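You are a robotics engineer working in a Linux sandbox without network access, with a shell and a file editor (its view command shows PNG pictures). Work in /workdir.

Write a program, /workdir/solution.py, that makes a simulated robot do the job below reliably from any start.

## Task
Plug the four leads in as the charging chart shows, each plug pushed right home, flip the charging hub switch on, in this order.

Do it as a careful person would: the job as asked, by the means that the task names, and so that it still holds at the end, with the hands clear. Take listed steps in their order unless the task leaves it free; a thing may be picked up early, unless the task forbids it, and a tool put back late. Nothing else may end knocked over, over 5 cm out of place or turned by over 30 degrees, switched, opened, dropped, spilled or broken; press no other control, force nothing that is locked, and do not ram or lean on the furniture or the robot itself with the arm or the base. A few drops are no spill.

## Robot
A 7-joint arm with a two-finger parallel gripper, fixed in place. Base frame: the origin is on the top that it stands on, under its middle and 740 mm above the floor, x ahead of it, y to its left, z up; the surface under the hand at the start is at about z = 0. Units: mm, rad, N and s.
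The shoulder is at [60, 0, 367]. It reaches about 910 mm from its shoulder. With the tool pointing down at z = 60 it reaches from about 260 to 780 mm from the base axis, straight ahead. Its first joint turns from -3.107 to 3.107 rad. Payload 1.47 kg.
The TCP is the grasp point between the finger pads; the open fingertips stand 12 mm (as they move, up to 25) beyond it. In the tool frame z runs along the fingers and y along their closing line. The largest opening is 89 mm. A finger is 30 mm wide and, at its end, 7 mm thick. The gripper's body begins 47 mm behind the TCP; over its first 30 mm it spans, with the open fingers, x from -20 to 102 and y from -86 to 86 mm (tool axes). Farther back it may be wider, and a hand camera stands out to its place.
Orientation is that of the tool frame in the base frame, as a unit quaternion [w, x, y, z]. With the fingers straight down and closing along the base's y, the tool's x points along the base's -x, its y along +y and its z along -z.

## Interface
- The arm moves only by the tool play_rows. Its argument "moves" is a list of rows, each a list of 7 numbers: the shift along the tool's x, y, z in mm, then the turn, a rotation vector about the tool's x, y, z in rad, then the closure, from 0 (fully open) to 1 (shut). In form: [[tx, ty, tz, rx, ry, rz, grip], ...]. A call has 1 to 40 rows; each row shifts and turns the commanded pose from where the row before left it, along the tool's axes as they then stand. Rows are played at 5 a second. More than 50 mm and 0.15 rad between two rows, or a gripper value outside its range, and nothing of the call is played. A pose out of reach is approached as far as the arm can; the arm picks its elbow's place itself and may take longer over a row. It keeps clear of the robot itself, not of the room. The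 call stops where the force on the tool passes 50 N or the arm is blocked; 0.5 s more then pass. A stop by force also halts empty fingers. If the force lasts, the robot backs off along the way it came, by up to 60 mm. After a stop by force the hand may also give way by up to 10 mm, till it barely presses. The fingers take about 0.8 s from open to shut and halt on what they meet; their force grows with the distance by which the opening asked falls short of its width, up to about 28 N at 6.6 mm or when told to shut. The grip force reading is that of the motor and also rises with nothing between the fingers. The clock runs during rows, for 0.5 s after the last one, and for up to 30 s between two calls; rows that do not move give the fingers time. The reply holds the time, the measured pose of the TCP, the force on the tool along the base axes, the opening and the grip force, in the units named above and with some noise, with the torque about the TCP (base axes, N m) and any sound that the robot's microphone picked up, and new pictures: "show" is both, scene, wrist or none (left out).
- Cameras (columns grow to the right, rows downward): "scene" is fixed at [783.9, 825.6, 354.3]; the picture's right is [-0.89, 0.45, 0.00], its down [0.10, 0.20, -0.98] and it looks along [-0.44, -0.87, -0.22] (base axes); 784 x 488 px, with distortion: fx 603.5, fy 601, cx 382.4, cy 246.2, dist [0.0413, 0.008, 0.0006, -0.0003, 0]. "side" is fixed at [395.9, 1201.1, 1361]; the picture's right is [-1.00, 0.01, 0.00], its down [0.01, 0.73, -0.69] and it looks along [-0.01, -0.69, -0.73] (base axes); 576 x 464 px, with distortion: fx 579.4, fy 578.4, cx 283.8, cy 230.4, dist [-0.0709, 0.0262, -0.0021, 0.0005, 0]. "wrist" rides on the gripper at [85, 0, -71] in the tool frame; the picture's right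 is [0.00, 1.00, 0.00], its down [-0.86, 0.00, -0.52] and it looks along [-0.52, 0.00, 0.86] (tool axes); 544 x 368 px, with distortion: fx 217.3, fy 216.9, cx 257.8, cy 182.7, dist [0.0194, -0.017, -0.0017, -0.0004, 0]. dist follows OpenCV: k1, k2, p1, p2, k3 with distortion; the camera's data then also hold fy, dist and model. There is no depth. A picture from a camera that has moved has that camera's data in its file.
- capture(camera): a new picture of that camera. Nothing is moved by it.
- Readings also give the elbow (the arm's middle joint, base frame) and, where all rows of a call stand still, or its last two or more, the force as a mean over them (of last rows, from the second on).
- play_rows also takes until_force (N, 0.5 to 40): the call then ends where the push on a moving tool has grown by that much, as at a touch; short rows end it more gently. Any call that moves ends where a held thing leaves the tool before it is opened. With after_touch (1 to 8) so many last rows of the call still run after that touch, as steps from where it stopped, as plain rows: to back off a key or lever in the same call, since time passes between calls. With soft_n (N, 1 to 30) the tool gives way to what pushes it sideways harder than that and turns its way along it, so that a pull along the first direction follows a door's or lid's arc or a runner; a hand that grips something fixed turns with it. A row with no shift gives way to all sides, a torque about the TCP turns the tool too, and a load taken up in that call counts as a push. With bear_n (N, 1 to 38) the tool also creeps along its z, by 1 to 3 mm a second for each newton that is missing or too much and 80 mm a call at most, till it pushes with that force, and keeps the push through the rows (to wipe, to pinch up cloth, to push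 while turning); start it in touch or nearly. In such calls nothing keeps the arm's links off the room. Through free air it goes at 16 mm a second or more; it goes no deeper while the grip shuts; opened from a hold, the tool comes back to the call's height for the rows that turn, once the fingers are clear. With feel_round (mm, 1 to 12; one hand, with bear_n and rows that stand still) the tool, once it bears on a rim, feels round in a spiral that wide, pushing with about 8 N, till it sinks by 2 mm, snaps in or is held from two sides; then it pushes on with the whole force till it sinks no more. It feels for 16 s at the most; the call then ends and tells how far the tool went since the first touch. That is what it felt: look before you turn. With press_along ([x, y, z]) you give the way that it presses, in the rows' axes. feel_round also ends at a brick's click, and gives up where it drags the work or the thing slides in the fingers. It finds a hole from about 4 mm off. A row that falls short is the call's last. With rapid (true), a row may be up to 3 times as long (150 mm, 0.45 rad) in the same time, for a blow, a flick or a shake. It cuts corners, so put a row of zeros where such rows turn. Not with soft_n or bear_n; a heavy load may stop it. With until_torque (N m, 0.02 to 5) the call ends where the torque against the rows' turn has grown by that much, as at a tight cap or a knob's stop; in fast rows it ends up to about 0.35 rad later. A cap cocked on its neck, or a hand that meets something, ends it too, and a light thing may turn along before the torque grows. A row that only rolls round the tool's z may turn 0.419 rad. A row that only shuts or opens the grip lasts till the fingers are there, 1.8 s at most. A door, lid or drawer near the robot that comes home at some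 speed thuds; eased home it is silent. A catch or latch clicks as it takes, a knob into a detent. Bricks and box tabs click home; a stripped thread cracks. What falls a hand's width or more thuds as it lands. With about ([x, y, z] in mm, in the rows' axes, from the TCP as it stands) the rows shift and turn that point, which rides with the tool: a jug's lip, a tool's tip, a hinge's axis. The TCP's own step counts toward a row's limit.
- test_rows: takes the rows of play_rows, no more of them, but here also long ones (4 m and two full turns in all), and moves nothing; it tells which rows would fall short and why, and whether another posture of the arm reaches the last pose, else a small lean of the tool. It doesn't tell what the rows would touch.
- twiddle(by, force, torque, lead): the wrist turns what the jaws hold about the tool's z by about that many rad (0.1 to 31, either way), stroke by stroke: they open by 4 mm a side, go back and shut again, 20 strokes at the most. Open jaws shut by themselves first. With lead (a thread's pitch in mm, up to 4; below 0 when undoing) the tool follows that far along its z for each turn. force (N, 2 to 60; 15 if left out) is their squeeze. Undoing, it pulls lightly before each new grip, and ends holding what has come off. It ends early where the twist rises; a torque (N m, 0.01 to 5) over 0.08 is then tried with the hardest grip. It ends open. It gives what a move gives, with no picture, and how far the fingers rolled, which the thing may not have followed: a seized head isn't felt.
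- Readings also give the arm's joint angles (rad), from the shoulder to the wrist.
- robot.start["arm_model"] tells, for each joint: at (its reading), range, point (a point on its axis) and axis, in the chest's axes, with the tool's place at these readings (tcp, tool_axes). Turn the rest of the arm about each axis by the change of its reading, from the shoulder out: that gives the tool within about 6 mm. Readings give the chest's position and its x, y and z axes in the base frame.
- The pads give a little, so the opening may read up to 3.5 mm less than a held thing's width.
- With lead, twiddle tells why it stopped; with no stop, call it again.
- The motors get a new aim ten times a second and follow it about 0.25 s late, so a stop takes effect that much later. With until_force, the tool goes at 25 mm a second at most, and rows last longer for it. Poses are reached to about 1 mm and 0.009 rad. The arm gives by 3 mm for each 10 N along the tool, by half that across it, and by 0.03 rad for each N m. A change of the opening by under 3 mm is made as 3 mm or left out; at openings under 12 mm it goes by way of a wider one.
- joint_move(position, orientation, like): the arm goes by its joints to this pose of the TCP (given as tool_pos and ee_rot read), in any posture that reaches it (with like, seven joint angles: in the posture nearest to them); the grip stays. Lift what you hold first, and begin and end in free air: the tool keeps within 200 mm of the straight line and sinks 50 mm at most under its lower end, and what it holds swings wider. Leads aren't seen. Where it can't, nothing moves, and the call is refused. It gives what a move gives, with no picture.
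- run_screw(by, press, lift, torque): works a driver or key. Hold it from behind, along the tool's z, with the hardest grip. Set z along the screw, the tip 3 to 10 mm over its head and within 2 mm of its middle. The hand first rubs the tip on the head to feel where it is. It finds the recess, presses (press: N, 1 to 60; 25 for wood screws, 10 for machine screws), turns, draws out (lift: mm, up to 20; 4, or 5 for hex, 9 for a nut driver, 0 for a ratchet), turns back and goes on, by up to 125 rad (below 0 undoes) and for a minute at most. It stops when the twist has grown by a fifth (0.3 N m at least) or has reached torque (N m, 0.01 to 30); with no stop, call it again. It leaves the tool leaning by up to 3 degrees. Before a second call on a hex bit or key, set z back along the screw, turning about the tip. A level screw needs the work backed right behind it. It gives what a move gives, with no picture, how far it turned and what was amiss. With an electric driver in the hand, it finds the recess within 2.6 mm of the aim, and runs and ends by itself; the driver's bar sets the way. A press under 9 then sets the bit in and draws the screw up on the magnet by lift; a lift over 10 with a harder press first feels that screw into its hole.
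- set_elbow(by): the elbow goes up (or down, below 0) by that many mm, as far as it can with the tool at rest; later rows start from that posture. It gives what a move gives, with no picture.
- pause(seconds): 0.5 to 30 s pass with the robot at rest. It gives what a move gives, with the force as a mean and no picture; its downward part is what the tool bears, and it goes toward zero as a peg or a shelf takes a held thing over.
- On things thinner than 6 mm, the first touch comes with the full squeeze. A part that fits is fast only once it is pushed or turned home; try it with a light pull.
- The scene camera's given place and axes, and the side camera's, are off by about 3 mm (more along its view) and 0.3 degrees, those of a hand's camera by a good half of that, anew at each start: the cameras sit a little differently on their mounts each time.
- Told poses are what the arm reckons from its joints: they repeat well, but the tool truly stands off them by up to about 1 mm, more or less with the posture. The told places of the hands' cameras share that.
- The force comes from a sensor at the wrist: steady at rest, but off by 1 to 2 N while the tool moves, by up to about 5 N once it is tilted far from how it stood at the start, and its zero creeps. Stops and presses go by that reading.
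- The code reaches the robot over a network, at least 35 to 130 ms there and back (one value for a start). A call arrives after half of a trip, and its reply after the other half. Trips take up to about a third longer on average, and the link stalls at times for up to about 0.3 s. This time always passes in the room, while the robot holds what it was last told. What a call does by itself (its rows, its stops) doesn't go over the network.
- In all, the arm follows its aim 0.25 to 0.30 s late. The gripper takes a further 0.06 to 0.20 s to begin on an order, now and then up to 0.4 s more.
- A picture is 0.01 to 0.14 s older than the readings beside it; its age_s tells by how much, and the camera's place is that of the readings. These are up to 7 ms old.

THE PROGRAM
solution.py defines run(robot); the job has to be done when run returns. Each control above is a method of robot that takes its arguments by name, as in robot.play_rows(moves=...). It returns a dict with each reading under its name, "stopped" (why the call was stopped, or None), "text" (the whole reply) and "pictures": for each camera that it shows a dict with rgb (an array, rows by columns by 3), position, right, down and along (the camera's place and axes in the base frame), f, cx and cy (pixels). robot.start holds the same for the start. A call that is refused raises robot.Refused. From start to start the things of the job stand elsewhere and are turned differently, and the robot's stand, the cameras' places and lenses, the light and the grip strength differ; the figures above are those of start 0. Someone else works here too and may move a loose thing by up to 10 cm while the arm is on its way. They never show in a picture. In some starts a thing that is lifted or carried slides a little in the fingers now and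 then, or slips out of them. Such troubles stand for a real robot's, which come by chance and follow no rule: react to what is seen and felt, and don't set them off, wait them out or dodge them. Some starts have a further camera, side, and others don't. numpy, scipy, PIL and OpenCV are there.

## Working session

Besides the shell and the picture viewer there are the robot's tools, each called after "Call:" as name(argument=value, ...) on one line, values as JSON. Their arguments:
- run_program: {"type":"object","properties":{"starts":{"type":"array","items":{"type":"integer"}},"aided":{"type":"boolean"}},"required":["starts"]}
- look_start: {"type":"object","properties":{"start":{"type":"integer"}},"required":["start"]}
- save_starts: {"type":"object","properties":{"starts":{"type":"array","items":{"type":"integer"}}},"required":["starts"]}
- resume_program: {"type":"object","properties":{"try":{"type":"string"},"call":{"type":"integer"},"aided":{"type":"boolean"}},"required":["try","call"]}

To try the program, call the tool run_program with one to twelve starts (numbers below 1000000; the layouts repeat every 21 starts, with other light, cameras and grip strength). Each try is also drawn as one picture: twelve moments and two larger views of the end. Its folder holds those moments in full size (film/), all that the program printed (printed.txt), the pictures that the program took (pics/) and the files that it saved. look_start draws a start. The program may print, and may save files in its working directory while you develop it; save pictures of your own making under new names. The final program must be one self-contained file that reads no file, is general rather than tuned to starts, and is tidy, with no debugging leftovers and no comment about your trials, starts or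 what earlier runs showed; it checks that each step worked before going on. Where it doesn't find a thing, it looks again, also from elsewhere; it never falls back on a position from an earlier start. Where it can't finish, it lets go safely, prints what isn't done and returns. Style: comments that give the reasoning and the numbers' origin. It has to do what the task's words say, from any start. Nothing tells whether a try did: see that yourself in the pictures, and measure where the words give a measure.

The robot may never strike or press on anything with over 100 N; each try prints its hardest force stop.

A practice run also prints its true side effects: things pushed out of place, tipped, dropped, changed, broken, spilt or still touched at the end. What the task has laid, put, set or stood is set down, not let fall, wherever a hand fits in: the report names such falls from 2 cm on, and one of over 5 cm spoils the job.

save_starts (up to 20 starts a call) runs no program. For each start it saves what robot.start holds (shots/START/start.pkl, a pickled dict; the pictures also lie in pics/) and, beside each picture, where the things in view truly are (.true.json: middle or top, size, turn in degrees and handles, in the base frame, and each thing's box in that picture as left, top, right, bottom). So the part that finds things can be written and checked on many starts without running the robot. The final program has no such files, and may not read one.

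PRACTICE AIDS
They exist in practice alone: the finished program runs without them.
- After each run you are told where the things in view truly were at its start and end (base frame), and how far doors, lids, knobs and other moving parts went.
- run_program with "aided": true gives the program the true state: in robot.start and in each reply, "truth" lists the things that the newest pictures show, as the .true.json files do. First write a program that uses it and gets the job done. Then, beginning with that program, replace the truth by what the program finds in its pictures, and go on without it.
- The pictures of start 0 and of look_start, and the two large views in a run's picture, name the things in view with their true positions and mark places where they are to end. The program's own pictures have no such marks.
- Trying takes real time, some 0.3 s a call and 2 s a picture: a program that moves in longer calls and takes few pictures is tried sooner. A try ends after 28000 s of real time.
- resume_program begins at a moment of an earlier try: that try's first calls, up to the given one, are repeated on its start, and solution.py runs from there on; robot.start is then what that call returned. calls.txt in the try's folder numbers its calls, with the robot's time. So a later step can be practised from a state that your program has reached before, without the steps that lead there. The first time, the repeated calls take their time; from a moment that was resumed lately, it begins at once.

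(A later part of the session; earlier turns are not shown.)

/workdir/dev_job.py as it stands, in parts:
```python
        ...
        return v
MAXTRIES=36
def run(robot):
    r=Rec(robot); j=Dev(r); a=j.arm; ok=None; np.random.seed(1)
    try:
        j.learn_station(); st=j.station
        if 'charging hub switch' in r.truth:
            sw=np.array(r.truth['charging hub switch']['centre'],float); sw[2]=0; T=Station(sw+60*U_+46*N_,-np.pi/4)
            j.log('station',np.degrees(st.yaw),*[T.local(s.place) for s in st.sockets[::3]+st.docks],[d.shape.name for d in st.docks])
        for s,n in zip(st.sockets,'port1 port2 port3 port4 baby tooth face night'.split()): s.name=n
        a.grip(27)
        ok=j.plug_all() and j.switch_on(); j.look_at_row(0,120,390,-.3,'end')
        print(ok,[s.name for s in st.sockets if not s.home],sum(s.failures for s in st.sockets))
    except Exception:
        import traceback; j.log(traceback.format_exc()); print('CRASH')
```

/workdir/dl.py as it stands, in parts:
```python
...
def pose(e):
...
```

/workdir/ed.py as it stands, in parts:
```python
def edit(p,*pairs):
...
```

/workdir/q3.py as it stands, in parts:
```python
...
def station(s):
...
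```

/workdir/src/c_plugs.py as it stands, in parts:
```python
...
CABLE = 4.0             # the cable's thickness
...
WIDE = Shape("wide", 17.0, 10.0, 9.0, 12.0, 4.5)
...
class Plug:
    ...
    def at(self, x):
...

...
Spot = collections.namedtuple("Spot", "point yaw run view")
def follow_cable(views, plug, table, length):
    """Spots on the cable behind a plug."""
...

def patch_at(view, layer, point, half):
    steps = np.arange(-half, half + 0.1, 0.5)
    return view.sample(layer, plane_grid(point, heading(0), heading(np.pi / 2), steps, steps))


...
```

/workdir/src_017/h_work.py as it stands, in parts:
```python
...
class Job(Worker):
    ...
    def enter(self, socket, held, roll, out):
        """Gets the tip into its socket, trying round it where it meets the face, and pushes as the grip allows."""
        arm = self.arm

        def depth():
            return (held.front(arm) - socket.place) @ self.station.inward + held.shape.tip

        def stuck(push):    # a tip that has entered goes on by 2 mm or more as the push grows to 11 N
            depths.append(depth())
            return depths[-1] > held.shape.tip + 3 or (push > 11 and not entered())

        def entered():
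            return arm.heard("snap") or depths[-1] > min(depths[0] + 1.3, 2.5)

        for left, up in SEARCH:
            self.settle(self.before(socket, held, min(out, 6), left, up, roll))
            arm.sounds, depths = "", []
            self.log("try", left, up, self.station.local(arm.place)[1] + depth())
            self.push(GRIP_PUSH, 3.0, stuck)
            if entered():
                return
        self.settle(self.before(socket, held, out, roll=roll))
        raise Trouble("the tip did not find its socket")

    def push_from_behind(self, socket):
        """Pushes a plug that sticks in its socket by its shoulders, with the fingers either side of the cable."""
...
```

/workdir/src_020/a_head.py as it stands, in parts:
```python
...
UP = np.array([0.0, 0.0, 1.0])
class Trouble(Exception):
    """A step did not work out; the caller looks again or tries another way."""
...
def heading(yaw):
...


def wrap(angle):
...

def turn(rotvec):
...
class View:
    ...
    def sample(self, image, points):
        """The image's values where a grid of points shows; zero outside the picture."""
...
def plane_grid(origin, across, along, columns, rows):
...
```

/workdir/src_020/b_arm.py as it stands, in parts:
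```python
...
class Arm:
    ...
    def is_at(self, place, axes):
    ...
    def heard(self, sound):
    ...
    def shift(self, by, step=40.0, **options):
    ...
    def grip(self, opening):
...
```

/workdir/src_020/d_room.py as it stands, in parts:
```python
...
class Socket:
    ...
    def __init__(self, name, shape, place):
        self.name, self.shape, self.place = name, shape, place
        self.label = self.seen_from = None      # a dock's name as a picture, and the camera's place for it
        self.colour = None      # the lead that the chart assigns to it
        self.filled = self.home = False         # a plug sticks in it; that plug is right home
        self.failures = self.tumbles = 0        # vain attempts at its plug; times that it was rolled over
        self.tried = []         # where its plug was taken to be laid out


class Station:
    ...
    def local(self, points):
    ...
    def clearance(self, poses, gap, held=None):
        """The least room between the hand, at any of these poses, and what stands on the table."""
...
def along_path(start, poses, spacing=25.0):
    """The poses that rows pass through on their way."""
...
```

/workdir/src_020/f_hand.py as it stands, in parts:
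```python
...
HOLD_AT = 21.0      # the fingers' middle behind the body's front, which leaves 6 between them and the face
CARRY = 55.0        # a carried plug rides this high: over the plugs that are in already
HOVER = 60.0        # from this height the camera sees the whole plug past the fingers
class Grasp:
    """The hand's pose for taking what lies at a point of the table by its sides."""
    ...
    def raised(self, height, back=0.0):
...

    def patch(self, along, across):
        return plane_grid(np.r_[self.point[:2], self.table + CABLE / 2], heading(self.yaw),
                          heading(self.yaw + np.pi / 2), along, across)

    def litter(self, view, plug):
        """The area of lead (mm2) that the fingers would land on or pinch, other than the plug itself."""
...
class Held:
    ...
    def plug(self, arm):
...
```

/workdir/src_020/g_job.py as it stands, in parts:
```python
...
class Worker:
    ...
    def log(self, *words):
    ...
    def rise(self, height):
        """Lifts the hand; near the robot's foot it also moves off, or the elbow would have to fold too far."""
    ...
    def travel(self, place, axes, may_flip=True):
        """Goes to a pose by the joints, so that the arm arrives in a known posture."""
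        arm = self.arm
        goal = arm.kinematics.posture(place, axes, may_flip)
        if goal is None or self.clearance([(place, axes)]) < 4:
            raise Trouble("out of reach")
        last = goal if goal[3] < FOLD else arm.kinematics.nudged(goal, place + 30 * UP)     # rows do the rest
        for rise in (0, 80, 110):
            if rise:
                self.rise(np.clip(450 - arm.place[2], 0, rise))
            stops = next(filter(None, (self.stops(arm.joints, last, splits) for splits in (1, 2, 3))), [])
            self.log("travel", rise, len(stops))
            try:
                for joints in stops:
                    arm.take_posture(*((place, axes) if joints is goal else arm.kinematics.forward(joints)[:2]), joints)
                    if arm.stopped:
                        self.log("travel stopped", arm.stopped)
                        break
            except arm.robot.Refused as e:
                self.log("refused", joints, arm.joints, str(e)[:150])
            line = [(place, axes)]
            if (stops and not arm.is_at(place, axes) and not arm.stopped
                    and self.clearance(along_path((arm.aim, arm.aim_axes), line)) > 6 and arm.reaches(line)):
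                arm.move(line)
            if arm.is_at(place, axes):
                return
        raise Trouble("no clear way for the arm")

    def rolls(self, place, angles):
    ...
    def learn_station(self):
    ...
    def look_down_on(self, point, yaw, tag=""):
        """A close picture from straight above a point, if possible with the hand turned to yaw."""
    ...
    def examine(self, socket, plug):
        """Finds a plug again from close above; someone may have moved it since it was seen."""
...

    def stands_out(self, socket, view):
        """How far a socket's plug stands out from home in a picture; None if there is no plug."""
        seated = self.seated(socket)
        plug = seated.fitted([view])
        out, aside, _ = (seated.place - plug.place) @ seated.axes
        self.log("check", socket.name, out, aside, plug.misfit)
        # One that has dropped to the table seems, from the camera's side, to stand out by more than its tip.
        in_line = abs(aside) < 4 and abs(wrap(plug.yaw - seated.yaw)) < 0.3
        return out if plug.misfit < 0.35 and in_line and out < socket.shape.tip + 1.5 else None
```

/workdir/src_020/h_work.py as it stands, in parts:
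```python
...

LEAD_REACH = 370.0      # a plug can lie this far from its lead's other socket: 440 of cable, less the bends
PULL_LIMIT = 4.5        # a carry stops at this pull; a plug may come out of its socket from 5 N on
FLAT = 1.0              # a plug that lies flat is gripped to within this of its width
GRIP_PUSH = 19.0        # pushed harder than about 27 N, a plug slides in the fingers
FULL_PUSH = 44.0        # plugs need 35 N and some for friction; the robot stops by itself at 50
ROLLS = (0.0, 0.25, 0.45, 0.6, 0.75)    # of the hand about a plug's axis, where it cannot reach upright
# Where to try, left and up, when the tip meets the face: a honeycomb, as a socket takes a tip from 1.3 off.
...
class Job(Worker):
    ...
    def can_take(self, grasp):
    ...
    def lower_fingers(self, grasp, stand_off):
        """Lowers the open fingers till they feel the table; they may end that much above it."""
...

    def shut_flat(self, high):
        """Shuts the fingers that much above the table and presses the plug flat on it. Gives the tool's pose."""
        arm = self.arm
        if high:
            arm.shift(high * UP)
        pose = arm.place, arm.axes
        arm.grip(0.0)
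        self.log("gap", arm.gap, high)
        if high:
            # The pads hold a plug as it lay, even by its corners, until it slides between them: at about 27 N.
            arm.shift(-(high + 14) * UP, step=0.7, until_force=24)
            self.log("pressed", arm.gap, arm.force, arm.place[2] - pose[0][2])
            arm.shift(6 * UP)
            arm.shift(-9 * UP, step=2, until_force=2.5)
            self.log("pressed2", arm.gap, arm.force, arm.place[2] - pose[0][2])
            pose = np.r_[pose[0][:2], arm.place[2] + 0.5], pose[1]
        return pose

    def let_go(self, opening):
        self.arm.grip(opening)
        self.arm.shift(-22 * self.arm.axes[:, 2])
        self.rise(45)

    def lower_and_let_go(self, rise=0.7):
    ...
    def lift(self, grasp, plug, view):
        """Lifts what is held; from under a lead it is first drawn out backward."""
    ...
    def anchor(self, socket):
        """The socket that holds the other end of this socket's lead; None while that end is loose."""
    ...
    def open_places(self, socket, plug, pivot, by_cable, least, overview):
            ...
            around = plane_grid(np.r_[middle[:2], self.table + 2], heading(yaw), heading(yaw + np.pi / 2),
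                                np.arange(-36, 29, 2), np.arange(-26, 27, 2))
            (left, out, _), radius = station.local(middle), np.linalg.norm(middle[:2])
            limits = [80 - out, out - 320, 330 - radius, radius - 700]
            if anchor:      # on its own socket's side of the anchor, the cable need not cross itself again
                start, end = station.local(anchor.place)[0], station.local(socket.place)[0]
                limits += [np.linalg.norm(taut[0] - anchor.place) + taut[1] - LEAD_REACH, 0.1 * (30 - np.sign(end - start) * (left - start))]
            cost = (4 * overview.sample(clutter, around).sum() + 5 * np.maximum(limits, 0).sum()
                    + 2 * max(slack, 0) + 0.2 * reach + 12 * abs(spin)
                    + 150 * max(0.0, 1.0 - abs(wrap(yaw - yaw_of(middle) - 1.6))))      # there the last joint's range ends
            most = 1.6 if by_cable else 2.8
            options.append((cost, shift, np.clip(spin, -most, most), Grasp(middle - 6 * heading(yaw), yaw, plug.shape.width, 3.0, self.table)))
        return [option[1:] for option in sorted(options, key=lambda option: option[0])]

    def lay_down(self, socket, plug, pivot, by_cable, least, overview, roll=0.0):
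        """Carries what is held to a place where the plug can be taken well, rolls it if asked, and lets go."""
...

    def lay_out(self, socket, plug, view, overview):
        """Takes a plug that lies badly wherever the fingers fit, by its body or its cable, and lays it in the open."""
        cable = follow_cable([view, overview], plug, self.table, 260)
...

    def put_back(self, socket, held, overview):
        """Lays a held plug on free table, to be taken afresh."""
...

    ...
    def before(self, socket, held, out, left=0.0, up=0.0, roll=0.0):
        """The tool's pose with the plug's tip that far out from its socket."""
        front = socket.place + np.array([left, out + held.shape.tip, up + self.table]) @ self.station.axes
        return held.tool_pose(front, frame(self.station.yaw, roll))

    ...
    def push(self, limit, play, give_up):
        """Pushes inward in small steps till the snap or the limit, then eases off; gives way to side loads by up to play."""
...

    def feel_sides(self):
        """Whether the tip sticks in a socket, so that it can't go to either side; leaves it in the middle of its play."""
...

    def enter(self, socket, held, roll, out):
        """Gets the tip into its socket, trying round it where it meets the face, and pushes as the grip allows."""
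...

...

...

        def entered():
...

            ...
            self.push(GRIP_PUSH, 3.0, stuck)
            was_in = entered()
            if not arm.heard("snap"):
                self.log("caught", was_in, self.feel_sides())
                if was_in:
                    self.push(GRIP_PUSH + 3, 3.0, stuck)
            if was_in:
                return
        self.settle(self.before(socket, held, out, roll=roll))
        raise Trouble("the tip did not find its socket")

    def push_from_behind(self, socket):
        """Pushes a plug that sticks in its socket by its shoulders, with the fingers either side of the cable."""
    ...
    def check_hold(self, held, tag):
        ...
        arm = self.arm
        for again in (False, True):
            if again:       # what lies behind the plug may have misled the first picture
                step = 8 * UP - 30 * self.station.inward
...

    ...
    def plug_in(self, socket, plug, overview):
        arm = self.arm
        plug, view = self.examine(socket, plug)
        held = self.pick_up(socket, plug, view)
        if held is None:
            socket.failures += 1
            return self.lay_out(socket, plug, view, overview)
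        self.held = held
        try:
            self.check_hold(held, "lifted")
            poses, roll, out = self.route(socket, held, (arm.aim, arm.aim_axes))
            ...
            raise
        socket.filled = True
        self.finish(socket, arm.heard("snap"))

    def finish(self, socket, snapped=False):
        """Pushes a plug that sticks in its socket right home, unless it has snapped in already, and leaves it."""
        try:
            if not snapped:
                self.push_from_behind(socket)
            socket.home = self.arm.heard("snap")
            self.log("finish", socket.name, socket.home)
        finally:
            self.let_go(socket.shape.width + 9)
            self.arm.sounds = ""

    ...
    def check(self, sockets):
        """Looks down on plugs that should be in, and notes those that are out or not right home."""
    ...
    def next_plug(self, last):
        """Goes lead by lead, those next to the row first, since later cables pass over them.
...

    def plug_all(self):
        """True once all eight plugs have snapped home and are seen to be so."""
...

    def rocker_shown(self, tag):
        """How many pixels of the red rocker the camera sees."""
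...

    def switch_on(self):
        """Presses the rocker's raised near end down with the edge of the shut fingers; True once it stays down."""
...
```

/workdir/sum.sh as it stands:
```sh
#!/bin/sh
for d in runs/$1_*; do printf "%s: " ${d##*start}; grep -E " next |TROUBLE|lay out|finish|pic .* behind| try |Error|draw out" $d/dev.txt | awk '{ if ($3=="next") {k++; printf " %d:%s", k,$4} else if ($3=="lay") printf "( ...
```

```bash
cd /workdir && python3 - <<'E'
from ed import edit
edit('src/c_plugs.py',
 (('def patch_at(',None),'''def patch_at(view, colour, point, half):
    """One lead's cover in a square of the table, in half millimetres."""
    steps = np.arange(-half, half + 0.1, 0.5)
    return view.sample(view.layers[colour], plane_grid(point, heading(0), heading(np.pi / 2), steps, steps))


def runs_under(view, point, colour, other):
    """Whether, about this point, the other lead cuts this one in two and so lies on top of it."""
    pieces, count = ndimage.label(ndimage.binary_opening(patch_at(view, colour, point, 22) > 0.4))
    near = [ndimage.distance_transform_edt(pieces != k, 0.5) < 1.2 * CABLE
            for k in range(1, count + 1) if (pieces == k).sum() > 60]
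    return ((patch_at(view, other, point, 22) > 0.6) & (np.sum(near, 0) > 1)).sum() > 12
'''))
edit('src/d_room.py',
 ('''        self.failures = self.tumbles = 0        # vain attempts at its plug; times that it was rolled over
''','''        self.failures = 0                       # vain attempts at its plug
        self.tumbles = self.drawn = 0           # times that the plug was rolled over, and drawn from under a lead
'''))
edit('src/g_job.py',
 ('''    def stands_out(self''','''    def underpass(self, plug, view, overview, length):
        """The last spot within that length where a plug's cable runs under a lead to the hub's other side; else None.

        Carried off over such a lead, the plug would hook its cable round it, and the two would pull each other taut."""
        sides = {dock.colour: self.station.local(dock.place)[0] > 0 for dock in self.station.docks}
        others = {s.colour for s in self.station.sockets if s.filled and sides[s.colour] != sides[plug.colour]}
        close, seen_at = view, np.inf
        for spot, other in itertools.product(follow_cable([view, overview], plug, self.table, length)[::-1], others):
            if (patch_at(spot.view, other, spot.point, 6) > 0.5).sum() > 25:
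                if spot.view is view:
                    close = view
                elif seen_at - spot.run > 60:       # only a close picture tells which is on top
                    close, seen_at = self.look_down_on(spot.point, spot.yaw, "cross"), spot.run
                if runs_under(close, spot.point, plug.colour, other):
                    return spot._replace(view=close)
        return None

    def stands_out(self'''))
edit('src/h_work.py',
 (('''    def shut_flat(self''','''    def let_go(self'''),'''    def shut_flat(self, high):
        """Shuts the fingers that much above the table and presses the plug flat on it. Gives the tool's pose."""
        arm, floor = self.arm, self.arm.place[2]
        if high:
            arm.shift(high * UP)
        place, axes = arm.place, arm.axes
        arm.grip(0.0)
        self.log("gap", arm.gap, high)
        # The pads hold a plug as it lay, even by its corners, until it slides between them: at about 27 N.
        for force in (24, 34) if high else ():
            arm.shift(-(high + 18) * UP, step=0.7, until_force=force)
            arm.shift(6 * UP)
            arm.shift(-9 * UP, step=2, until_force=2.5)
            self.log("pressed", arm.gap, force, arm.place[2] - floor)
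            place = np.r_[place[:2], arm.place[2] + 0.5]
            if arm.place[2] < floor + 1.5:
                break
        return place, axes

'''),
 ('''                    + 2 * max(slack, 0) + 0.2 * reach + 12 * abs(spin)
''','''                    + 2 * max(slack, 0) + 0.2 * reach + 12 * abs(spin) + 100 * by_cable * max(abs(spin) - 1.2, 0)
'''),
 (('''    def lay_out(self''','''    def put_back(self'''),'''    def take_anyhow(self, socket, plug, spots):
        """Shuts the fingers on the best of these (spot, cost) that they fit at; gives the grasp and its spot."""
        tilts = ((0, 0), (0.2, 0), (-0.2, 0), (0.4, 0), (-0.4, 0), (0, 0.2), (0, -0.2))
        options, barred = [], []
        for (spot, cost), spare, flip, (lean, roll) in itertools.product(spots, (5, 3), (0, np.pi), tilts):
            if roll and (spot.run or spare > 3):        # rolled fingers don't get low enough for a cable
                continue
            low_corner = -25 * lean * heading(spot.yaw + flip)      # leaning fingers pinch with that corner only
            grasp = Grasp(spot.point - low_corner, spot.yaw + flip, CABLE if spot.run else plug.width, spare, self.table, lean, roll)
            cost += grasp.litter(spot.view, plug) + flip + 5 - spare + 15 * abs(lean) + 30 * abs(roll)
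            cost += 15 * sum(np.linalg.norm(grasp.point - tried) < 12 for tried in socket.tried)
            options.append((cost, grasp, spot))
        for cost, grasp, spot in sorted(options, key=lambda option: option[0]):
            if len(barred) > 4 or any(grasp.is_like(other) for other in barred) or not self.can_take(grasp):
                continue
            self.log("lay out", cost, round(grasp.width), np.linalg.norm(grasp.point - plug.place))
            socket.tried.append(grasp.point)
            self.arm.opening = grasp.opening
            try:
                self.travel(*grasp.raised(HOVER))
            except Trouble:
                barred.append(grasp)
                continue
            self.lower_fingers(grasp, 7.0)
            self.shut_flat(0.0)
            if self.arm.gap > 1.5:
                return grasp, spot
            self.let_go(grasp.opening)
            raise Trouble("the fingers caught nothing")
        raise Trouble("the hand does not fit at the plug")

    def draw_from_under(self, socket, plug, under, views):
        """Takes the cable beyond the lead that it runs under, and pulls till the plug has come through."""
        cable = follow_cable([under.view, *views], plug, self.table, under.run + 130)
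        _, spot = self.take_anyhow(socket, plug, [(spot, 0.2 * spot.run) for spot in cable if spot.run > under.run + 20])
        self.arm.shift((CARRY - 5) * UP, until_force=PULL_LIMIT)
        # The plug trails from the crossing, and the lead on top of it is dragged along for a while.
        self.lay_down(socket, plug.moved(under.point - plug.middle), spot, True, 70.0, views[-1])

    def lay_out(self, socket, plug, view, overview):
        """Takes a plug that lies badly wherever the fingers fit, by its body or its cable, and lays it in the open."""
        cable = follow_cable([view, overview], plug, self.table, 260)
        spots = [(Spot(plug.at(-back), plug.yaw, 0, view), 0.3 * abs(back - HOLD_AT)) for back in (HOLD_AT, 4, 12, 27)]
        spots += [(spot, 6 + 0.15 * spot.run + 40 * bool(plug.roll)) for spot in cable[1:]]
        grasp, spot = self.take_anyhow(socket, plug, spots)
        start, gap, roll = self.arm.aim, self.arm.gap, 0.0
        rolled = not spot.run and not plug.shape.round and 8 < gap and abs(gap - plug.shape.width) > FLAT
        if rolled:
            # On edge or cornerwise: a straightened cable rights it. If not, it is rolled over, each way in turn.
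            roll = (0.0, 0.7, -0.7)[socket.tumbles % 3]
            socket.tumbles += 1
        self.lift(grasp, plug, view)
        moved = (self.arm.aim - start) * [1, 1, 0]
        by_cable, run = spot.run > 80, spot.run + (190 if rolled else 100)  # a shorter end of cable carries its plug stiffly
        if by_cable:
            pivot = spot._replace(point=spot.point + moved)
        else:
            last = min(cable or [Spot(plug.middle, plug.yaw, 0, view)], key=lambda spot: abs(spot.run - run))
            lost = max(spot.run + 70 - last.run, 0)     # where the cable was lost from sight, it is taken to go straight on
            pivot = Spot(last.point - lost * heading(last.yaw), last.yaw, last.run + lost, view)
        self.lay_down(socket, plug.moved(moved), pivot, by_cable, 90.0 if rolled else 45.0, overview, roll)

'''),
 ('''up + self.table]) @ self.station.axes''','''up + self.table + SAG]) @ self.station.axes'''),
 ('''ROLLS = (0.0''','''SAG = 0.7               # a held plug hangs about this much lower than reckoned
ROLLS = (0.0'''),
 (('''    def feel_sides(self''','''    def enter(self'''),''),
 ('''            was_in = entered()
            if not arm.heard("snap"):
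                self.log("caught", was_in, self.feel_sides())
                if was_in:
                    self.push(GRIP_PUSH + 3, 3.0, stuck)
            if was_in:
                return
''','''            if entered():
                if not arm.heard("snap"):   # easing off has freed the side loads that jam a plug
                    self.log("caught")
                    self.push(GRIP_PUSH + 3, 3.0, stuck)
                return
'''),
 ('''        for again in (False, True):
            if again:       # what lies behind the plug may have misled the first picture''','''        for again in range(3):
            if again:       # what lies behind the plug may have misled the last picture'''),
 ('''        plug, view = self.examine(socket, plug)
        held = self.pick_up''','''        plug, view = self.examine(socket, plug)
        # While the lead's other end is loose, that end comes through by itself from under what lies farther off.
        under = socket.drawn < 3 and self.underpass(plug, view, overview, 330 if self.anchor(socket) else 130)
        if under:
            self.log("under", under.run, self.station.local(under.point))
            socket.drawn += 1
            return self.draw_from_under(socket, plug, under, [view, overview])
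        held = self.pick_up'''),
)
edit('src/f_hand.py',
 ('''    def patch(self, along''','''    def is_like(self, other):
        return np.linalg.norm(self.point - other.point) < 30 and abs(wrap(self.yaw - other.yaw)) < 1

    def patch(self, along'''))
edit('src/g_job.py',
 ('''            if arm.is_at(place, axes):
                return
        raise Trouble("no clear''','''            if arm.is_at(place, axes):
                return
            self.log("not there", goal, round(self.clearance(along_path((arm.aim, arm.aim_axes), line))), getattr(arm, "why", "")[:200])
        raise Trouble("no clear'''))
E
sed -i 's/TROUBLE|lay out|finish/TROUBLE| under |lay out|finish/; s/else if (\$3=="draw")/else if ($3=="under") printf "(U%d)",$4; else if ($3=="draw")/' sum.sh
sh build.sh dev_job.py && grep -n "follow_cable" -A3 src/c_plugs.py | head -20
```

```text
182:def follow_cable(views, plug, table, length):
183-    """Spots on the cable behind a plug."""
184-    point, yaw, passed = np.r_[plug.at(-BODY - 8)[:2], table + CABLE / 2], plug.yaw, []
185-    bends = np.linspace(-0.6, 0.6, 17)
```

```bash
cd /workdir && python3 - <<'E'
from ed import edit
edit('src/h_work.py',
 (('''    def plug_all(self''','''    def rocker_shown(self'''),'''    def holding(self):
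        return self.arm.opening == 0 and self.arm.gap > 1.5

    def plug_all(self):
        """True once all eight plugs have snapped home and are seen to be so."""
        sockets, last = self.station.sockets, None
        self.arm.grip(WIDE.width + 10)
        for _ in range(ATTEMPTS):
            socket = None
            try:
                if self.arm.heard("pop") or all(s.home for s in sockets):
                    self.arm.sounds = ""
                    self.check([s for s in sockets if s.filled])
                    if all(s.home for s in sockets):
                        return True
                short = [s for s in sockets if s.filled and not s.home and s.pushes < 5]
                if short:
                    self.check(short[:1])
                    if short[0].filled:
                        self.finish(short[0])
                elif all(s.filled for s in sockets):
                    break
                else:
                    socket, plug, overview = self.next_plug(last)
                    last = socket
                    self.plug_in(socket, plug, overview)
            except (Trouble, self.arm.robot.Refused, ValueError, IndexError) as trouble:    # the last two: a hopeless fit
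                self.log("TROUBLE", trouble if isinstance(trouble, Trouble) else __import__("traceback").format_exc())
                if socket:
                    socket.failures += 1
                if self.holding():
                    self.lower_and_let_go()
        return False

'''),
 ('''            if not snapped:
                self.push_from_behind(socket)
            socket.home = self.arm.heard("snap")
''','''            if not snapped:
                socket.pushes += 1
                self.push_from_behind(socket)
            # One that twice takes the full push without a sound is taken to be home, if the last look agrees.
            socket.home = self.arm.heard("snap") or socket.pushes > 1
'''),
 ('''        socket.filled = True
        self.finish(socket''','''        socket.filled, socket.pushes = True, 0
        self.finish(socket'''),
 ('''LEAD_REACH = 370.0 ''','''ATTEMPTS = 60           # for all plugs together; each needs one, and one more for each time that it is laid out
LEAD_REACH = 370.0 '''),
)
edit('src/d_room.py',
 ('''        self.failures = 0                       # vain attempts at its plug
''','''        self.failures = self.pushes = 0         # vain attempts at its plug; pushes that it got from behind
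'''))
open('src/i_run.py','w').write('''

def run(robot):
    job, switched = Job(robot), False
    try:
        job.learn_station()
        switched = job.plug_all() and job.switch_on()       # the hub stays off unless every plug is home
    except (Trouble, robot.Refused) as trouble:
        print(f"Stopped: {trouble}.")
    job.withdraw()
    if not switched:
        sockets = job.station.sockets if job.station else []
        missing = [f"the plug of {socket.name}" for socket in sockets if not socket.home] if sockets else ["all plugs"]
        print("Not done: " + ", ".join(missing + ["the hub's switch"]) + ".")
''')
s=open('src/h_work.py').read()
s+='''
    def withdraw(self):
        """Sets down what is held and takes the hand clear of everything."""
        if self.holding():
            self.lower_and_let_go()
        if self.arm.place[2] < 200:
            self.rise(200 - self.arm.place[2])
'''
open('src/h_work.py','w').write(s)
edit('dev_job.py',('MAXTRIES=36','ATTEMPTS=40'),('        a.grip(27)\n',''),("j.switch_on(); j.look_at_row","j.switch_on(); j.withdraw(); j.look_at_row"))
E
sh build.sh dev_job.py
```

```text
(no output)
```

Call:
run_program(starts=[43,50,55,56,57,59,60,62,44,52,41,23], aided=true)

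```text
start 43: the program ran to its end; ended at 1021 s after 750 calls; force stops 0; side effects: none; picture: runs/021_start43/film.png
truly, at the start (base frame, mm): teal lead middle [715.0, 208.0, 2.0]; teal wide plug middle [594.0, 178.0, 5.0], turned 102.0 degrees; teal round plug middle [603.0, 135.0, 6.0], turned 102.0 degrees; orange lead middle [298.0, 31.0, 2.0]; orange wide plug middle [375.0, 136.0, 5.0], turned -46.0 degrees; orange narrow plug middle [405.0, 103.0, 5.0], turned -46.0 degrees; purple lead middle [618.0, 318.0, 2.0]; purple wide plug middle [520.0, 232.0, 5.0], turned 141.0 degrees; purple round plug middle [553.0, 204.0, 6.0], turned 141.0 degrees; red lead middle [384.0, -110.0, 2.0]; red wide plug middle [455.0, -1.0, 5.0], turned -43.0 degrees; red narrow plug middle [486.0, -32.0, 5.0], turned -43.0 degrees; charging hub switch middle [557.0, -76.0, 56.0], turned to -0.0 degrees (shut 0.0, open 20.0)
truly, at the end (base frame, mm): teal lead middle [611.0, 202.0, 15.0]; teal wide plug middle [571.0, 25.0, 30.0], turned -139.0 degrees; teal round plug middle [793.0, 246.0, 30.0], turned -134.0 degrees; orange lead middle [591.0, 168.0, 23.0]; orange wide plug middle [599.0, 53.0, 30.0], turned -136.0 degrees; orange narrow plug middle [714.0, 170.0, 30.0], turned 45.0 degrees; purple lead middle [379.0, -17.0, 14.0]; purple wide plug middle [514.0, -33.0, 30.0], turned -134.0 degrees; purple round plug middle [397.0, -150.0, 30.0], turned -135.0 degrees; red lead middle [361.0, -50.0, 13.0]; red wide plug middle [542.0, -4.0, 30.0], turned -134.0 degrees; red narrow plug middle [318.0, -226.0, 30.0], turned -135.0 degrees; charging hub switch middle [557.0, -76.0, 56.0], turned to 20.0 degrees (shut 0.0, open 20.0);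 charging chart middle [725.0, -148.0, 133.0], turned -135.0 degrees
truly, parts that move: charging hub switch turns from 0 (shut) to 20 (open) degrees: -0 at the start, -0 to 20 on the way, 20 at the end
True [] 10

start 50: the program ran to its end; ended at 566 s after 451 calls; force stops 0; side effects: none; picture: runs/021_start50/film.png
truly, at the start (base frame, mm): teal lead middle [620.0, 221.0, 2.0]; teal wide plug middle [543.0, 112.0, 5.0], turned 165.0 degrees; teal round plug middle [586.0, 101.0, 6.0], turned 165.0 degrees; orange lead middle [293.0, 28.0, 2.0]; orange wide plug middle [375.0, 129.0, 5.0], turned -49.0 degrees; orange narrow plug middle [403.0, 96.0, 5.0], turned -49.0 degrees; purple lead middle [632.0, 329.0, 2.0]; purple wide plug middle [533.0, 244.0, 5.0], turned 141.0 degrees; purple round plug middle [567.0, 216.0, 6.0], turned 141.0 degrees; red lead middle [371.0, -24.0, 2.0]; red wide plug middle [488.0, 33.0, 5.0], turned -74.0 degrees; red narrow plug middle [499.0, -10.0, 5.0], turned -74.0 degrees; charging hub switch middle [593.0, -41.0, 56.0], turned to -0.0 degrees (shut 0.0, open 20.0)
truly, at the end (base frame, mm): teal lead middle [642.0, 223.0, 11.0]; teal wide plug middle [606.0, 60.0, 29.0], turned -135.0 degrees; teal round plug middle [827.0, 281.0, 30.0], turned -131.0 degrees; orange lead middle [615.0, 223.0, 14.0]; orange wide plug middle [634.0, 88.0, 30.0], turned -136.0 degrees; orange narrow plug middle [750.0, 205.0, 30.0], turned -135.0 degrees; purple lead middle [396.0, 9.0, 29.0]; purple wide plug middle [549.0, 3.0, 30.0], turned -135.0 degrees; purple round plug middle [432.0, -114.0, 30.0], turned 45.0 degrees; red lead middle [398.0, -13.0, 14.0]; red wide plug middle [577.0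, 31.0, 30.0], turned -134.0 degrees; red narrow plug middle [354.0, -191.0, 30.0], turned -136.0 degrees; charging hub switch middle [592.0, -41.0, 56.0], turned to 20.0 degrees (shut 0.0, open 20.0); charging chart middle [741.0, -147.0, 133.0], turned -132.0 degrees
truly, parts that move: charging hub switch turns from 0 (shut) to 20 (open) degrees: -0 at the start, -0 to 20 on the way, 20 at the end
True [] 1

start 55: the program ran to its end; ended at 927 s after 677 calls; force stops 1, the hardest at 50 N; side effects: none; picture: runs/021_start55/film.png
truly, at the start (base frame, mm): teal lead middle [621.0, 177.0, 3.0]; teal wide plug middle [537.0, 79.0, 5.0], turned 150.0 degrees; teal round plug middle [574.0, 55.0, 6.0], turned 150.0 degrees; orange lead middle [322.0, -24.0, 2.0]; orange wide plug middle [351.0, 103.0, 5.0], turned -22.0 degrees; orange narrow plug middle [391.0, 86.0, 5.0], turned -22.0 degrees; purple lead middle [569.0, 239.0, 3.0]; purple wide plug middle [439.0, 226.0, 5.0], turned 104.0 degrees; purple round plug middle [452.0, 181.0, 6.0], turned 103.0 degrees; red lead middle [402.0, -141.0, 21.0]; red wide plug middle [419.0, -22.0, 5.0], turned -21.0 degrees; red narrow plug middle [460.0, -39.0, 5.0], turned -21.0 degrees; charging hub switch middle [557.0, -76.0, 56.0], turned to -0.0 degrees (shut 0.0, open 20.0)
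truly, at the end (base frame, mm): teal lead middle [618.0, 172.0, 12.0]; teal wide plug middle [568.0, 24.0, 30.0], turned -131.0 degrees; teal round plug middle [792.0, 246.0, 30.0], turned -132.0 degrees; orange lead middle [569.0, 117.0, 15.0]; orange wide plug middle [598.0, 53.0, 30.0], turned -135.0 degrees; orange narrow plug middle [712.0, 169.0, 30.0], turned -129.0 degrees; purple lead middle [455.0, 11.0, 21.0]; purple wide plug middle [514.0, -32.0, 30.0], turned -136.0 degrees; purple round plug middle [397.0, -150.0, 30.0], turned 45.0 degrees; red lead middle [359.0, -52.0, 19.0]; red wide plug middle [542.0, -4.0, 30.0], turned -134.0 degrees; red narrow plug middle [319.0, -226.0, 30.0], turned -137.0 degrees; charging hub switch middle [557.0, -76.0, 56.0], turned to 20.0 degrees (shut 0.0, open 20.0); charging chart middle [781.0, -114.0, 133.0], turned -135.0 degrees
truly, parts that move: charging hub switch turns from 0 (shut) to 20 (open) degrees: -0 at the start, -0 to 20 on the way, 20 at the end
True [] 8

start 56: the program ran to its end; ended at 665 s after 499 calls; force stops 0; side effects: none; picture: runs/021_start56/film.png
truly, at the start (base frame, mm): teal lead middle [639.0, 141.0, 3.0]; teal wide plug middle [518.0, 104.0, 5.0], turned 111.0 degrees; teal round plug middle [534.0, 63.0, 6.0], turned 111.0 degrees; orange lead middle [214.0, -67.0, 2.0]; orange wide plug middle [278.0, 47.0, 5.0], turned -39.0 degrees; orange narrow plug middle [311.0, 18.0, 5.0], turned -39.0 degrees; purple lead middle [540.0, 150.0, 2.0]; purple wide plug middle [411.0, 127.0, 5.0], turned 110.0 degrees; purple round plug middle [426.0, 86.0, 6.0], turned 110.0 degrees; red lead middle [389.0, -134.0, 2.0]; red wide plug middle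 [434.0, -20.0, 5.0], turned -18.0 degrees; red narrow plug middle [476.0, -35.0, 5.0], turned -18.0 degrees; charging hub switch middle [522.0, -112.0, 56.0], turned to -0.0 degrees (shut 0.0, open 20.0); charging chart middle [683.0, -196.0, 133.0], turned -137.0 degrees
truly, at the end (base frame, mm): teal lead middle [575.0, 166.0, 14.0]; teal wide plug middle [535.0, -11.0, 30.0], turned -136.0 degrees; teal round plug middle [758.0, 211.0, 30.0], turned -134.0 degrees; orange lead middle [571.0, 160.0, 15.0]; orange wide plug middle [563.0, 17.0, 30.0], turned -136.0 degrees; orange narrow plug middle [679.0, 134.0, 30.0], turned -135.0 degrees; purple lead middle [343.0, -48.0, 14.0]; purple wide plug middle [478.0, -68.0, 30.0], turned -134.0 degrees; purple round plug middle [362.0, -185.0, 30.0], turned -135.0 degrees; red lead middle [352.0, -108.0, 17.0]; red wide plug middle [505.0, -40.0, 30.0], turned -132.0 degrees; red narrow plug middle [283.0, -261.0, 30.0], turned -136.0 degrees; charging hub switch middle [522.0, -112.0, 56.0], turned to 20.0 degrees (shut 0.0, open 20.0); charging chart middle [683.0, -196.0, 133.0], turned -137.0 degrees
truly, parts that move: charging hub switch turns from 0 (shut) to 20 (open) degrees: -0 at the start, -0 to 20 on the way, 20 at the end
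True [] 4

start 57: the program ran to its end; ended at 768 s after 608 calls; force stops 0; side effects: none; picture: runs/021_start57/film.png
truly, at the start (base frame, mm): teal lead middle [672.0, 291.0, 2.0]; teal wide plug middle [560.0, 224.0, 5.0], turned 131.0 degrees; teal round plug middle [589.0, 191.0, 6.0], turned 131.0 degrees; orange lead middle [374.0, 87.0, 2.0]; orange wide plug middle [455.0, 183.0, 5.0], turned -42.0 degrees; orange narrow plug middle [487.0, 153.0, 5.0], turned -42.0 degrees; purple lead middle [597.0, 338.0, 2.0]; purple wide plug middle [478.0, 285.0, 5.0], turned 124.0 degrees; purple round plug middle [502.0, 249.0, 6.0], turned 124.0 degrees; red lead middle [321.0, -11.0, 2.0]; red wide plug middle [422.0, 71.0, 5.0], turned -61.0 degrees; red narrow plug middle [443.0, 32.0, 5.0], turned -61.0 degrees; charging hub switch middle [522.0, -41.0, 56.0], turned to -0.0 degrees (shut 0.0, open 20.0); brush head box middle [320.0, -546.0, 55.0], turned -147.0 degrees; charging chart middle [694.0, -130.0, 133.0], turned -134.0 degrees
truly, at the end (base frame, mm): teal lead middle [578.0, 239.0, 15.0]; teal wide plug middle [535.0, 59.0, 30.0], turned -136.0 degrees; teal round plug middle [757.0, 281.0, 30.0], turned -133.0 degrees; orange lead middle [574.0, 214.0, 11.0]; orange wide plug middle [563.0, 88.0, 30.0], turned -136.0 degrees; orange narrow plug middle [679.0, 205.0, 30.0], turned -136.0 degrees; purple lead middle [343.0, 34.0, 25.0]; purple wide plug middle [477.0, 2.0, 30.0], turned -133.0 degrees; purple round plug middle [362.0, -114.0, 30.0], turned -135.0 degrees; red lead middle [328.0, -12.0, 11.0]; red wide plug middle [506.0, 31.0, 30.0], turned -134.0 degrees; red narrow plug middle [284.0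, -190.0, 29.0], turned -139.0 degrees; charging hub switch middle [522.0, -41.0, 56.0], turned to 20.0 degrees (shut 0.0, open 20.0); charging chart middle [694.0, -130.0, 133.0], turned -134.0 degrees
truly, parts that move: charging hub switch turns from 0 (shut) to 20 (open) degrees: -0 at the start, -0 to 20 on the way, 20 at the end
True [] 11

start 59: the program ran to its end; ended at 1201 s after 883 calls; force stops 0; side effects: none; picture: runs/021_start59/film.png
truly, at the start (base frame, mm): teal lead middle [574.0, 291.0, 4.0]; teal wide plug middle [491.0, 183.0, 5.0], turned 149.0 degrees; teal round plug middle [542.0, 171.0, 6.0], turned 150.0 degrees; orange lead middle [218.0, -11.0, 2.0]; orange wide plug middle [276.0, 105.0, 5.0], turned -36.0 degrees; orange narrow plug middle [311.0, 79.0, 5.0], turned -36.0 degrees; purple lead middle [559.0, 285.0, 3.0]; purple wide plug middle [436.0, 250.0, 5.0], turned 123.0 degrees; purple round plug middle [452.0, 205.0, 6.0], turned 115.0 degrees; red lead middle [251.0, -120.0, 2.0]; red wide plug middle [344.0, -28.0, 5.0], turned -55.0 degrees; red narrow plug middle [368.0, -65.0, 5.0], turned -55.0 degrees; charging hub switch middle [522.0, -41.0, 56.0], turned to -0.0 degrees (shut 0.0, open 20.0); charging chart middle [728.0, -95.0, 133.0], turned -133.0 degrees
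truly, at the end (base frame, mm): teal lead middle [579.0, 242.0, 12.0]; teal wide plug middle [535.0, 61.0, 29.0], turned -140.0 degrees; teal round plug middle [757.0, 282.0, 30.0], turned -134.0 degrees; orange lead middle [426.0, 224.0, 12.0]; orange wide plug middle [563.0, 88.0, 30.0], turned 45.0 degrees; orange narrow plug middle [382.0, 414.0, 5.0], turned -180.0 degrees; purple lead middle [345.0, 23.0, 15.0]; purple wide plug middle [478.0, 3.0, 30.0], turned -134.0 degrees; purple round plug middle [362.0, -114.0, 29.0], turned -135.0 degrees; red lead middle [335.0, -21.0, 14.0]; red wide plug middle [506.0, 31.0, 30.0], turned -134.0 degrees; red narrow plug middle [283.0, -191.0, 30.0], turned -135.0 degrees; charging hub switch middle [522.0, -41.0, 56.0], turned to -0.0 degrees (shut 0.0, open 20.0); charging chart middle [728.0, -95.0, 133.0], turned -133.0 degrees
truly, parts that move: charging hub switch turns from 0 (shut) to 20 (open) degrees: -0 at the start, -0 to -0 on the way, -0 at the end
False ['baby'] 30

start 60: the program ran to its end; ended at 742 s after 580 calls; force stops 0; side effects: none; picture: runs/021_start60/film.png
truly, at the start (base frame, mm): teal lead middle [594.0, 157.0, 2.0]; teal wide plug middle [473.0, 108.0, 5.0], turned 121.0 degrees; teal round plug middle [496.0, 70.0, 6.0], turned 121.0 degrees; orange lead middle [278.0, -7.0, 3.0]; orange wide plug middle [302.0, 119.0, 5.0], turned -20.0 degrees; orange narrow plug middle [344.0, 106.0, 5.0], turned -23.0 degrees; purple lead middle [501.0, 299.0, 2.0]; purple wide plug middle [388.0, 234.0, 5.0], turned 130.0 degrees; purple round plug middle [416.0, 200.0, 6.0], turned 130.0 degrees; red lead middle [319.0, -35.0, 3.0]; red wide plug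 middle [405.0, 68.0, 5.0], turned -41.0 degrees; red narrow plug middle [424.0, 30.0, 5.0], turned -47.0 degrees; charging hub switch middle [522.0, -41.0, 56.0], turned to -0.0 degrees (shut 0.0, open 20.0)
truly, at the end (base frame, mm): teal lead middle [627.0, 206.0, 18.0]; teal wide plug middle [535.0, 60.0, 30.0], turned -136.0 degrees; teal round plug middle [757.0, 282.0, 30.0], turned -135.0 degrees; orange lead middle [543.0, 221.0, 16.0]; orange wide plug middle [563.0, 88.0, 30.0], turned -136.0 degrees; orange narrow plug middle [679.0, 205.0, 31.0], turned -134.0 degrees; purple lead middle [344.0, 23.0, 13.0]; purple wide plug middle [478.0, 3.0, 30.0], turned -135.0 degrees; purple round plug middle [362.0, -114.0, 29.0], turned -135.0 degrees; red lead middle [327.0, -14.0, 11.0]; red wide plug middle [506.0, 31.0, 30.0], turned -135.0 degrees; red narrow plug middle [283.0, -190.0, 30.0], turned -137.0 degrees; charging hub switch middle [522.0, -41.0, 56.0], turned to 20.0 degrees (shut 0.0, open 20.0); charging chart middle [705.0, -119.0, 133.0], turned -132.0 degrees
truly, parts that move: charging hub switch turns from 0 (shut) to 20 (open) degrees: -0 at the start, -0 to 20 on the way, 20 at the end
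True [] 9

start 62: the program ran to its end; ended at 1942 s after 1344 calls; force stops 0; side effects: none; picture: runs/021_start62/film.png
truly, at the start (base frame, mm): teal lead middle [550.0, 387.0, 2.0]; teal wide plug middle [506.0, 265.0, 5.0], turned 170.0 degrees; teal round plug middle [549.0, 257.0, 6.0], turned 170.0 degrees; orange lead middle [191.0, 167.0, 3.0]; orange wide plug middle [261.0, 276.0, 5.0], turned -42.0 degrees; orange narrow plug middle [292.0, 246.0, 5.0], turned -46.0 degrees; purple lead middle [420.0, 406.0, 2.0]; purple wide plug middle [322.0, 321.0, 5.0], turned 141.0 degrees; purple round plug middle [356.0, 293.0, 6.0], turned 141.0 degrees; red lead middle [255.0, 136.0, 3.0]; red wide plug middle [380.0, 178.0, 5.0], turned -75.0 degrees; red narrow plug middle [382.0, 134.0, 5.0], turned -82.0 degrees; charging hub switch middle [487.0, 65.0, 56.0], turned to -0.0 degrees (shut 0.0, open 20.0)
truly, at the end (base frame, mm): teal lead middle [543.0, 344.0, 13.0]; teal wide plug middle [500.0, 166.0, 30.0], turned -136.0 degrees; teal round plug middle [722.0, 388.0, 30.0], turned -133.0 degrees; orange lead middle [477.0, 327.0, 18.0]; orange wide plug middle [528.0, 194.0, 30.0], turned -137.0 degrees; orange narrow plug middle [343.0, 363.0, 7.0], turned 33.0 degrees; purple lead middle [375.0, 139.0, 22.0]; purple wide plug middle [443.0, 109.0, 30.0], turned -135.0 degrees; purple round plug middle [327.0, -8.0, 30.0], turned -136.0 degrees; red lead middle [322.0, 102.0, 24.0]; red wide plug middle [471.0, 138.0, 29.0], turned -135.0 degrees; red narrow plug middle [249.0, -83.0, 30.0], turned -140.0 degrees; charging hub switch middle [487.0, 65.0, 56.0], turned to -0.0 degrees (shut 0.0, open 20.0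); charging chart middle [660.0, -23.0, 133.0], turned -135.0 degrees
truly, parts that move: charging hub switch turns from 0 (shut) to 20 (open) degrees: -0 at the start, -0 to -0 on the way, -0 at the end
False ['baby'] 31

start 44: the program ran to its end; ended at 915 s after 667 calls; force stops 0; side effects: none; picture: runs/021_start44/film.png
truly, at the start (base frame, mm): teal lead middle [664.0, 332.0, 2.0]; teal wide plug middle [594.0, 222.0, 5.0], turned 157.0 degrees; teal round plug middle [635.0, 205.0, 6.0], turned 157.0 degrees; orange lead middle [231.0, 27.0, 2.0]; orange wide plug middle [309.0, 131.0, 5.0], turned -47.0 degrees; orange narrow plug middle [338.0, 99.0, 5.0], turned -47.0 degrees; purple lead middle [574.0, 361.0, 2.0]; purple wide plug middle [461.0, 295.0, 5.0], turned 130.0 degrees; purple round plug middle [489.0, 261.0, 6.0], turned 130.0 degrees; red lead middle [361.0, -53.0, 2.0]; red wide plug middle [415.0, 66.0, 5.0], turned -34.0 degrees; red narrow plug middle [451.0, 40.0, 5.0], turned -34.0 degrees; charging hub switch middle [557.0, -6.0, 56.0], turned to -0.0 degrees (shut 0.0, open 20.0)
truly, at the end (base frame, mm): teal lead middle [616.0, 274.0, 12.0]; teal wide plug middle [570.0, 95.0, 30.0], turned -136.0 degrees; teal round plug middle [793.0, 318.0, 29.0], turned -135.0 degrees; orange lead middle [569.0, 263.0, 22.0]; orange wide plug middle [599.0, 123.0, 30.0], turned -136.0 degrees; orange narrow plug middle [714.0, 240.0, 30.0], turned 45.0 degrees; purple lead middle [453.0, 210.0, 8.0]; purple wide plug middle [514.0, 38.0, 29.0], turned -135.0 degrees; purple round plug middle [536.0, 221.0, 6.0], turned -175.0 degrees; red lead middle [363.0, 22.0, 13.0]; red wide plug middle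 [542.0, 66.0, 30.0], turned -134.0 degrees; red narrow plug middle [319.0, -155.0, 30.0], turned -135.0 degrees; charging hub switch middle [557.0, -6.0, 56.0], turned to -0.0 degrees (shut 0.0, open 20.0); charging chart middle [779.0, -30.0, 133.0], turned -133.0 degrees
truly, parts that move: charging hub switch turns from 0 (shut) to 20 (open) degrees: -0 at the start, -0 to -0 on the way, -0 at the end
False ['night'] 32

start 52: the program ran to its end; ended at 745 s after 563 calls; force stops 0; side effects: none; picture: runs/021_start52/film.png
truly, at the start (base frame, mm): teal lead middle [733.0, 271.0, 2.0]; teal wide plug middle [624.0, 217.0, 5.0], turned 110.0 degrees; teal round plug middle [639.0, 176.0, 6.0], turned 110.0 degrees; orange lead middle [230.0, 139.0, 2.0]; orange wide plug middle [342.0, 206.0, 5.0], turned -69.0 degrees; orange narrow plug middle [356.0, 164.0, 5.0], turned -69.0 degrees; purple lead middle [477.0, 393.0, 2.0]; purple wide plug middle [413.0, 279.0, 5.0], turned 161.0 degrees; purple round plug middle [454.0, 264.0, 6.0], turned 161.0 degrees; red lead middle [390.0, 101.0, 2.0]; red wide plug middle [498.0, 174.0, 5.0], turned -65.0 degrees; red narrow plug middle [515.0, 134.0, 5.0], turned -65.0 degrees; charging hub switch middle [557.0, -6.0, 56.0], turned to -0.0 degrees (shut 0.0, open 20.0); brush head box middle [355.0, -510.0, 55.0], turned -147.0 degrees; charging chart middle [739.0, -93.0, 133.0], turned -133.0 degrees
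truly, at the end (base frame, mm): teal lead middle [633.0, 264.0, 15.0]; teal wide plug middle [570.0, 96.0, 30.0], turned -138.0 degrees; teal round plug middle [793.0, 317.0, 30.0], turned -135.0 degrees; orange lead middle [580.0, 261.0, 13.0]; orange wide plug middle [599.0, 123.0, 30.0], turned -136.0 degrees; orange narrow plug middle [714.0, 240.0, 30.0], turned -133.0 degrees; purple lead middle [378.0, 54.0, 15.0]; purple wide plug middle [513.0, 38.0, 30.0], turned -135.0 degrees; purple round plug middle [397.0, -79.0, 30.0], turned -135.0 degrees; red lead middle [362.0, 22.0, 14.0]; red wide plug middle [542.0, 66.0, 30.0], turned -134.0 degrees; red narrow plug middle [319.0, -155.0, 30.0], turned -137.0 degrees; charging hub switch middle [557.0, -5.0, 56.0], turned to 20.0 degrees (shut 0.0, open 20.0); charging chart middle [739.0, -93.0, 133.0], turned -133.0 degrees
truly, parts that move: charging hub switch turns from 0 (shut) to 20 (open) degrees: -0 at the start, -0 to 20 on the way, 20 at the end
True [] 9

start 41: the program ran to its end; ended at 806 s after 706 calls; force stops 0; side effects: none; picture: runs/021_start41/film.png
truly, at the start (base frame, mm): teal lead middle [550.0, 387.0, 2.0]; teal wide plug middle [506.0, 265.0, 5.0], turned 170.0 degrees; teal round plug middle [549.0, 257.0, 6.0], turned 170.0 degrees; orange lead middle [191.0, 167.0, 3.0]; orange wide plug middle [261.0, 276.0, 5.0], turned -42.0 degrees; orange narrow plug middle [292.0, 246.0, 5.0], turned -46.0 degrees; purple lead middle [420.0, 406.0, 2.0]; purple wide plug middle [322.0, 321.0, 5.0], turned 141.0 degrees; purple round plug middle [356.0, 293.0, 6.0], turned 141.0 degrees; red lead middle [255.0, 136.0, 3.0]; red wide plug middle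 [380.0, 178.0, 5.0], turned -75.0 degrees; red narrow plug middle [382.0, 134.0, 5.0], turned -82.0 degrees; charging hub switch middle [487.0, 65.0, 56.0], turned to -0.0 degrees (shut 0.0, open 20.0)
truly, at the end (base frame, mm): teal lead middle [543.0, 344.0, 14.0]; teal wide plug middle [500.0, 166.0, 30.0], turned -136.0 degrees; teal round plug middle [722.0, 388.0, 30.0], turned -134.0 degrees; orange lead middle [514.0, 330.0, 16.0]; orange wide plug middle [528.0, 194.0, 30.0], turned -136.0 degrees; orange narrow plug middle [643.0, 311.0, 30.0], turned -135.0 degrees; purple lead middle [310.0, 93.0, 17.0]; purple wide plug middle [443.0, 108.0, 30.0], turned -134.0 degrees; purple round plug middle [326.0, -8.0, 30.0], turned -135.0 degrees; red lead middle [316.0, 86.0, 23.0]; red wide plug middle [471.0, 137.0, 30.0], turned -134.0 degrees; red narrow plug middle [248.0, -84.0, 31.0], turned -138.0 degrees; charging hub switch middle [486.0, 65.0, 56.0], turned to 20.0 degrees (shut 0.0, open 20.0); charging chart middle [660.0, -23.0, 133.0], turned -135.0 degrees
truly, parts that move: charging hub switch turns from 0 (shut) to 20 (open) degrees: -0 at the start, -0 to 20 on the way, 20 at the end
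True [] 7

start 23: the program ran to its end; ended at 622 s after 471 calls; force stops 0; side effects: none; picture: runs/021_start23/film.png
truly, at the start (base frame, mm): teal lead middle [664.0, 332.0, 2.0]; teal wide plug middle [594.0, 222.0, 5.0], turned 157.0 degrees; teal round plug middle [635.0, 205.0, 6.0], turned 157.0 degrees; orange lead middle [231.0, 27.0, 2.0]; orange wide plug middle [309.0, 131.0, 5.0], turned -47.0 degrees; orange narrow plug middle [338.0, 99.0, 5.0], turned -47.0 degrees; purple lead middle [574.0, 361.0, 2.0]; purple wide plug middle [461.0, 295.0, 5.0], turned 130.0 degrees; purple round plug middle [489.0, 261.0, 6.0], turned 130.0 degrees; red lead middle [361.0, -53.0, 2.0]; red wide plug middle [415.0, 66.0, 5.0], turned -34.0 degrees; red narrow plug middle [451.0, 40.0, 5.0], turned -34.0 degrees; charging hub switch middle [557.0, -6.0, 56.0], turned to -0.0 degrees (shut 0.0, open 20.0)
truly, at the end (base frame, mm): teal lead middle [615.0, 273.0, 13.0]; teal wide plug middle [570.0, 95.0, 30.0], turned -136.0 degrees; teal round plug middle [793.0, 317.0, 30.0], turned -134.0 degrees; orange lead middle [579.0, 273.0, 23.0]; orange wide plug middle [599.0, 123.0, 30.0], turned -136.0 degrees; orange narrow plug middle [714.0, 240.0, 30.0], turned 45.0 degrees; purple lead middle [379.0, 57.0, 14.0]; purple wide plug middle [513.0, 38.0, 30.0], turned -133.0 degrees; purple round plug middle [397.0, -79.0, 30.0], turned -135.0 degrees; red lead middle [360.0, 22.0, 12.0]; red wide plug middle [540.0, 66.0, 30.0], turned -131.0 degrees; red narrow plug middle [319.0, -155.0, 29.0], turned -137.0 degrees; charging hub switch middle [557.0, -5.0, 56.0], turned to 20.0 degrees (shut 0.0, open 20.0); charging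 chart middle [779.0, -30.0, 133.0], turned -133.0 degrees
truly, parts that move: charging hub switch turns from 0 (shut) to 20 (open) degrees: -0 at the start, -0 to 20 on the way, 20 at the end
True [] 1
```

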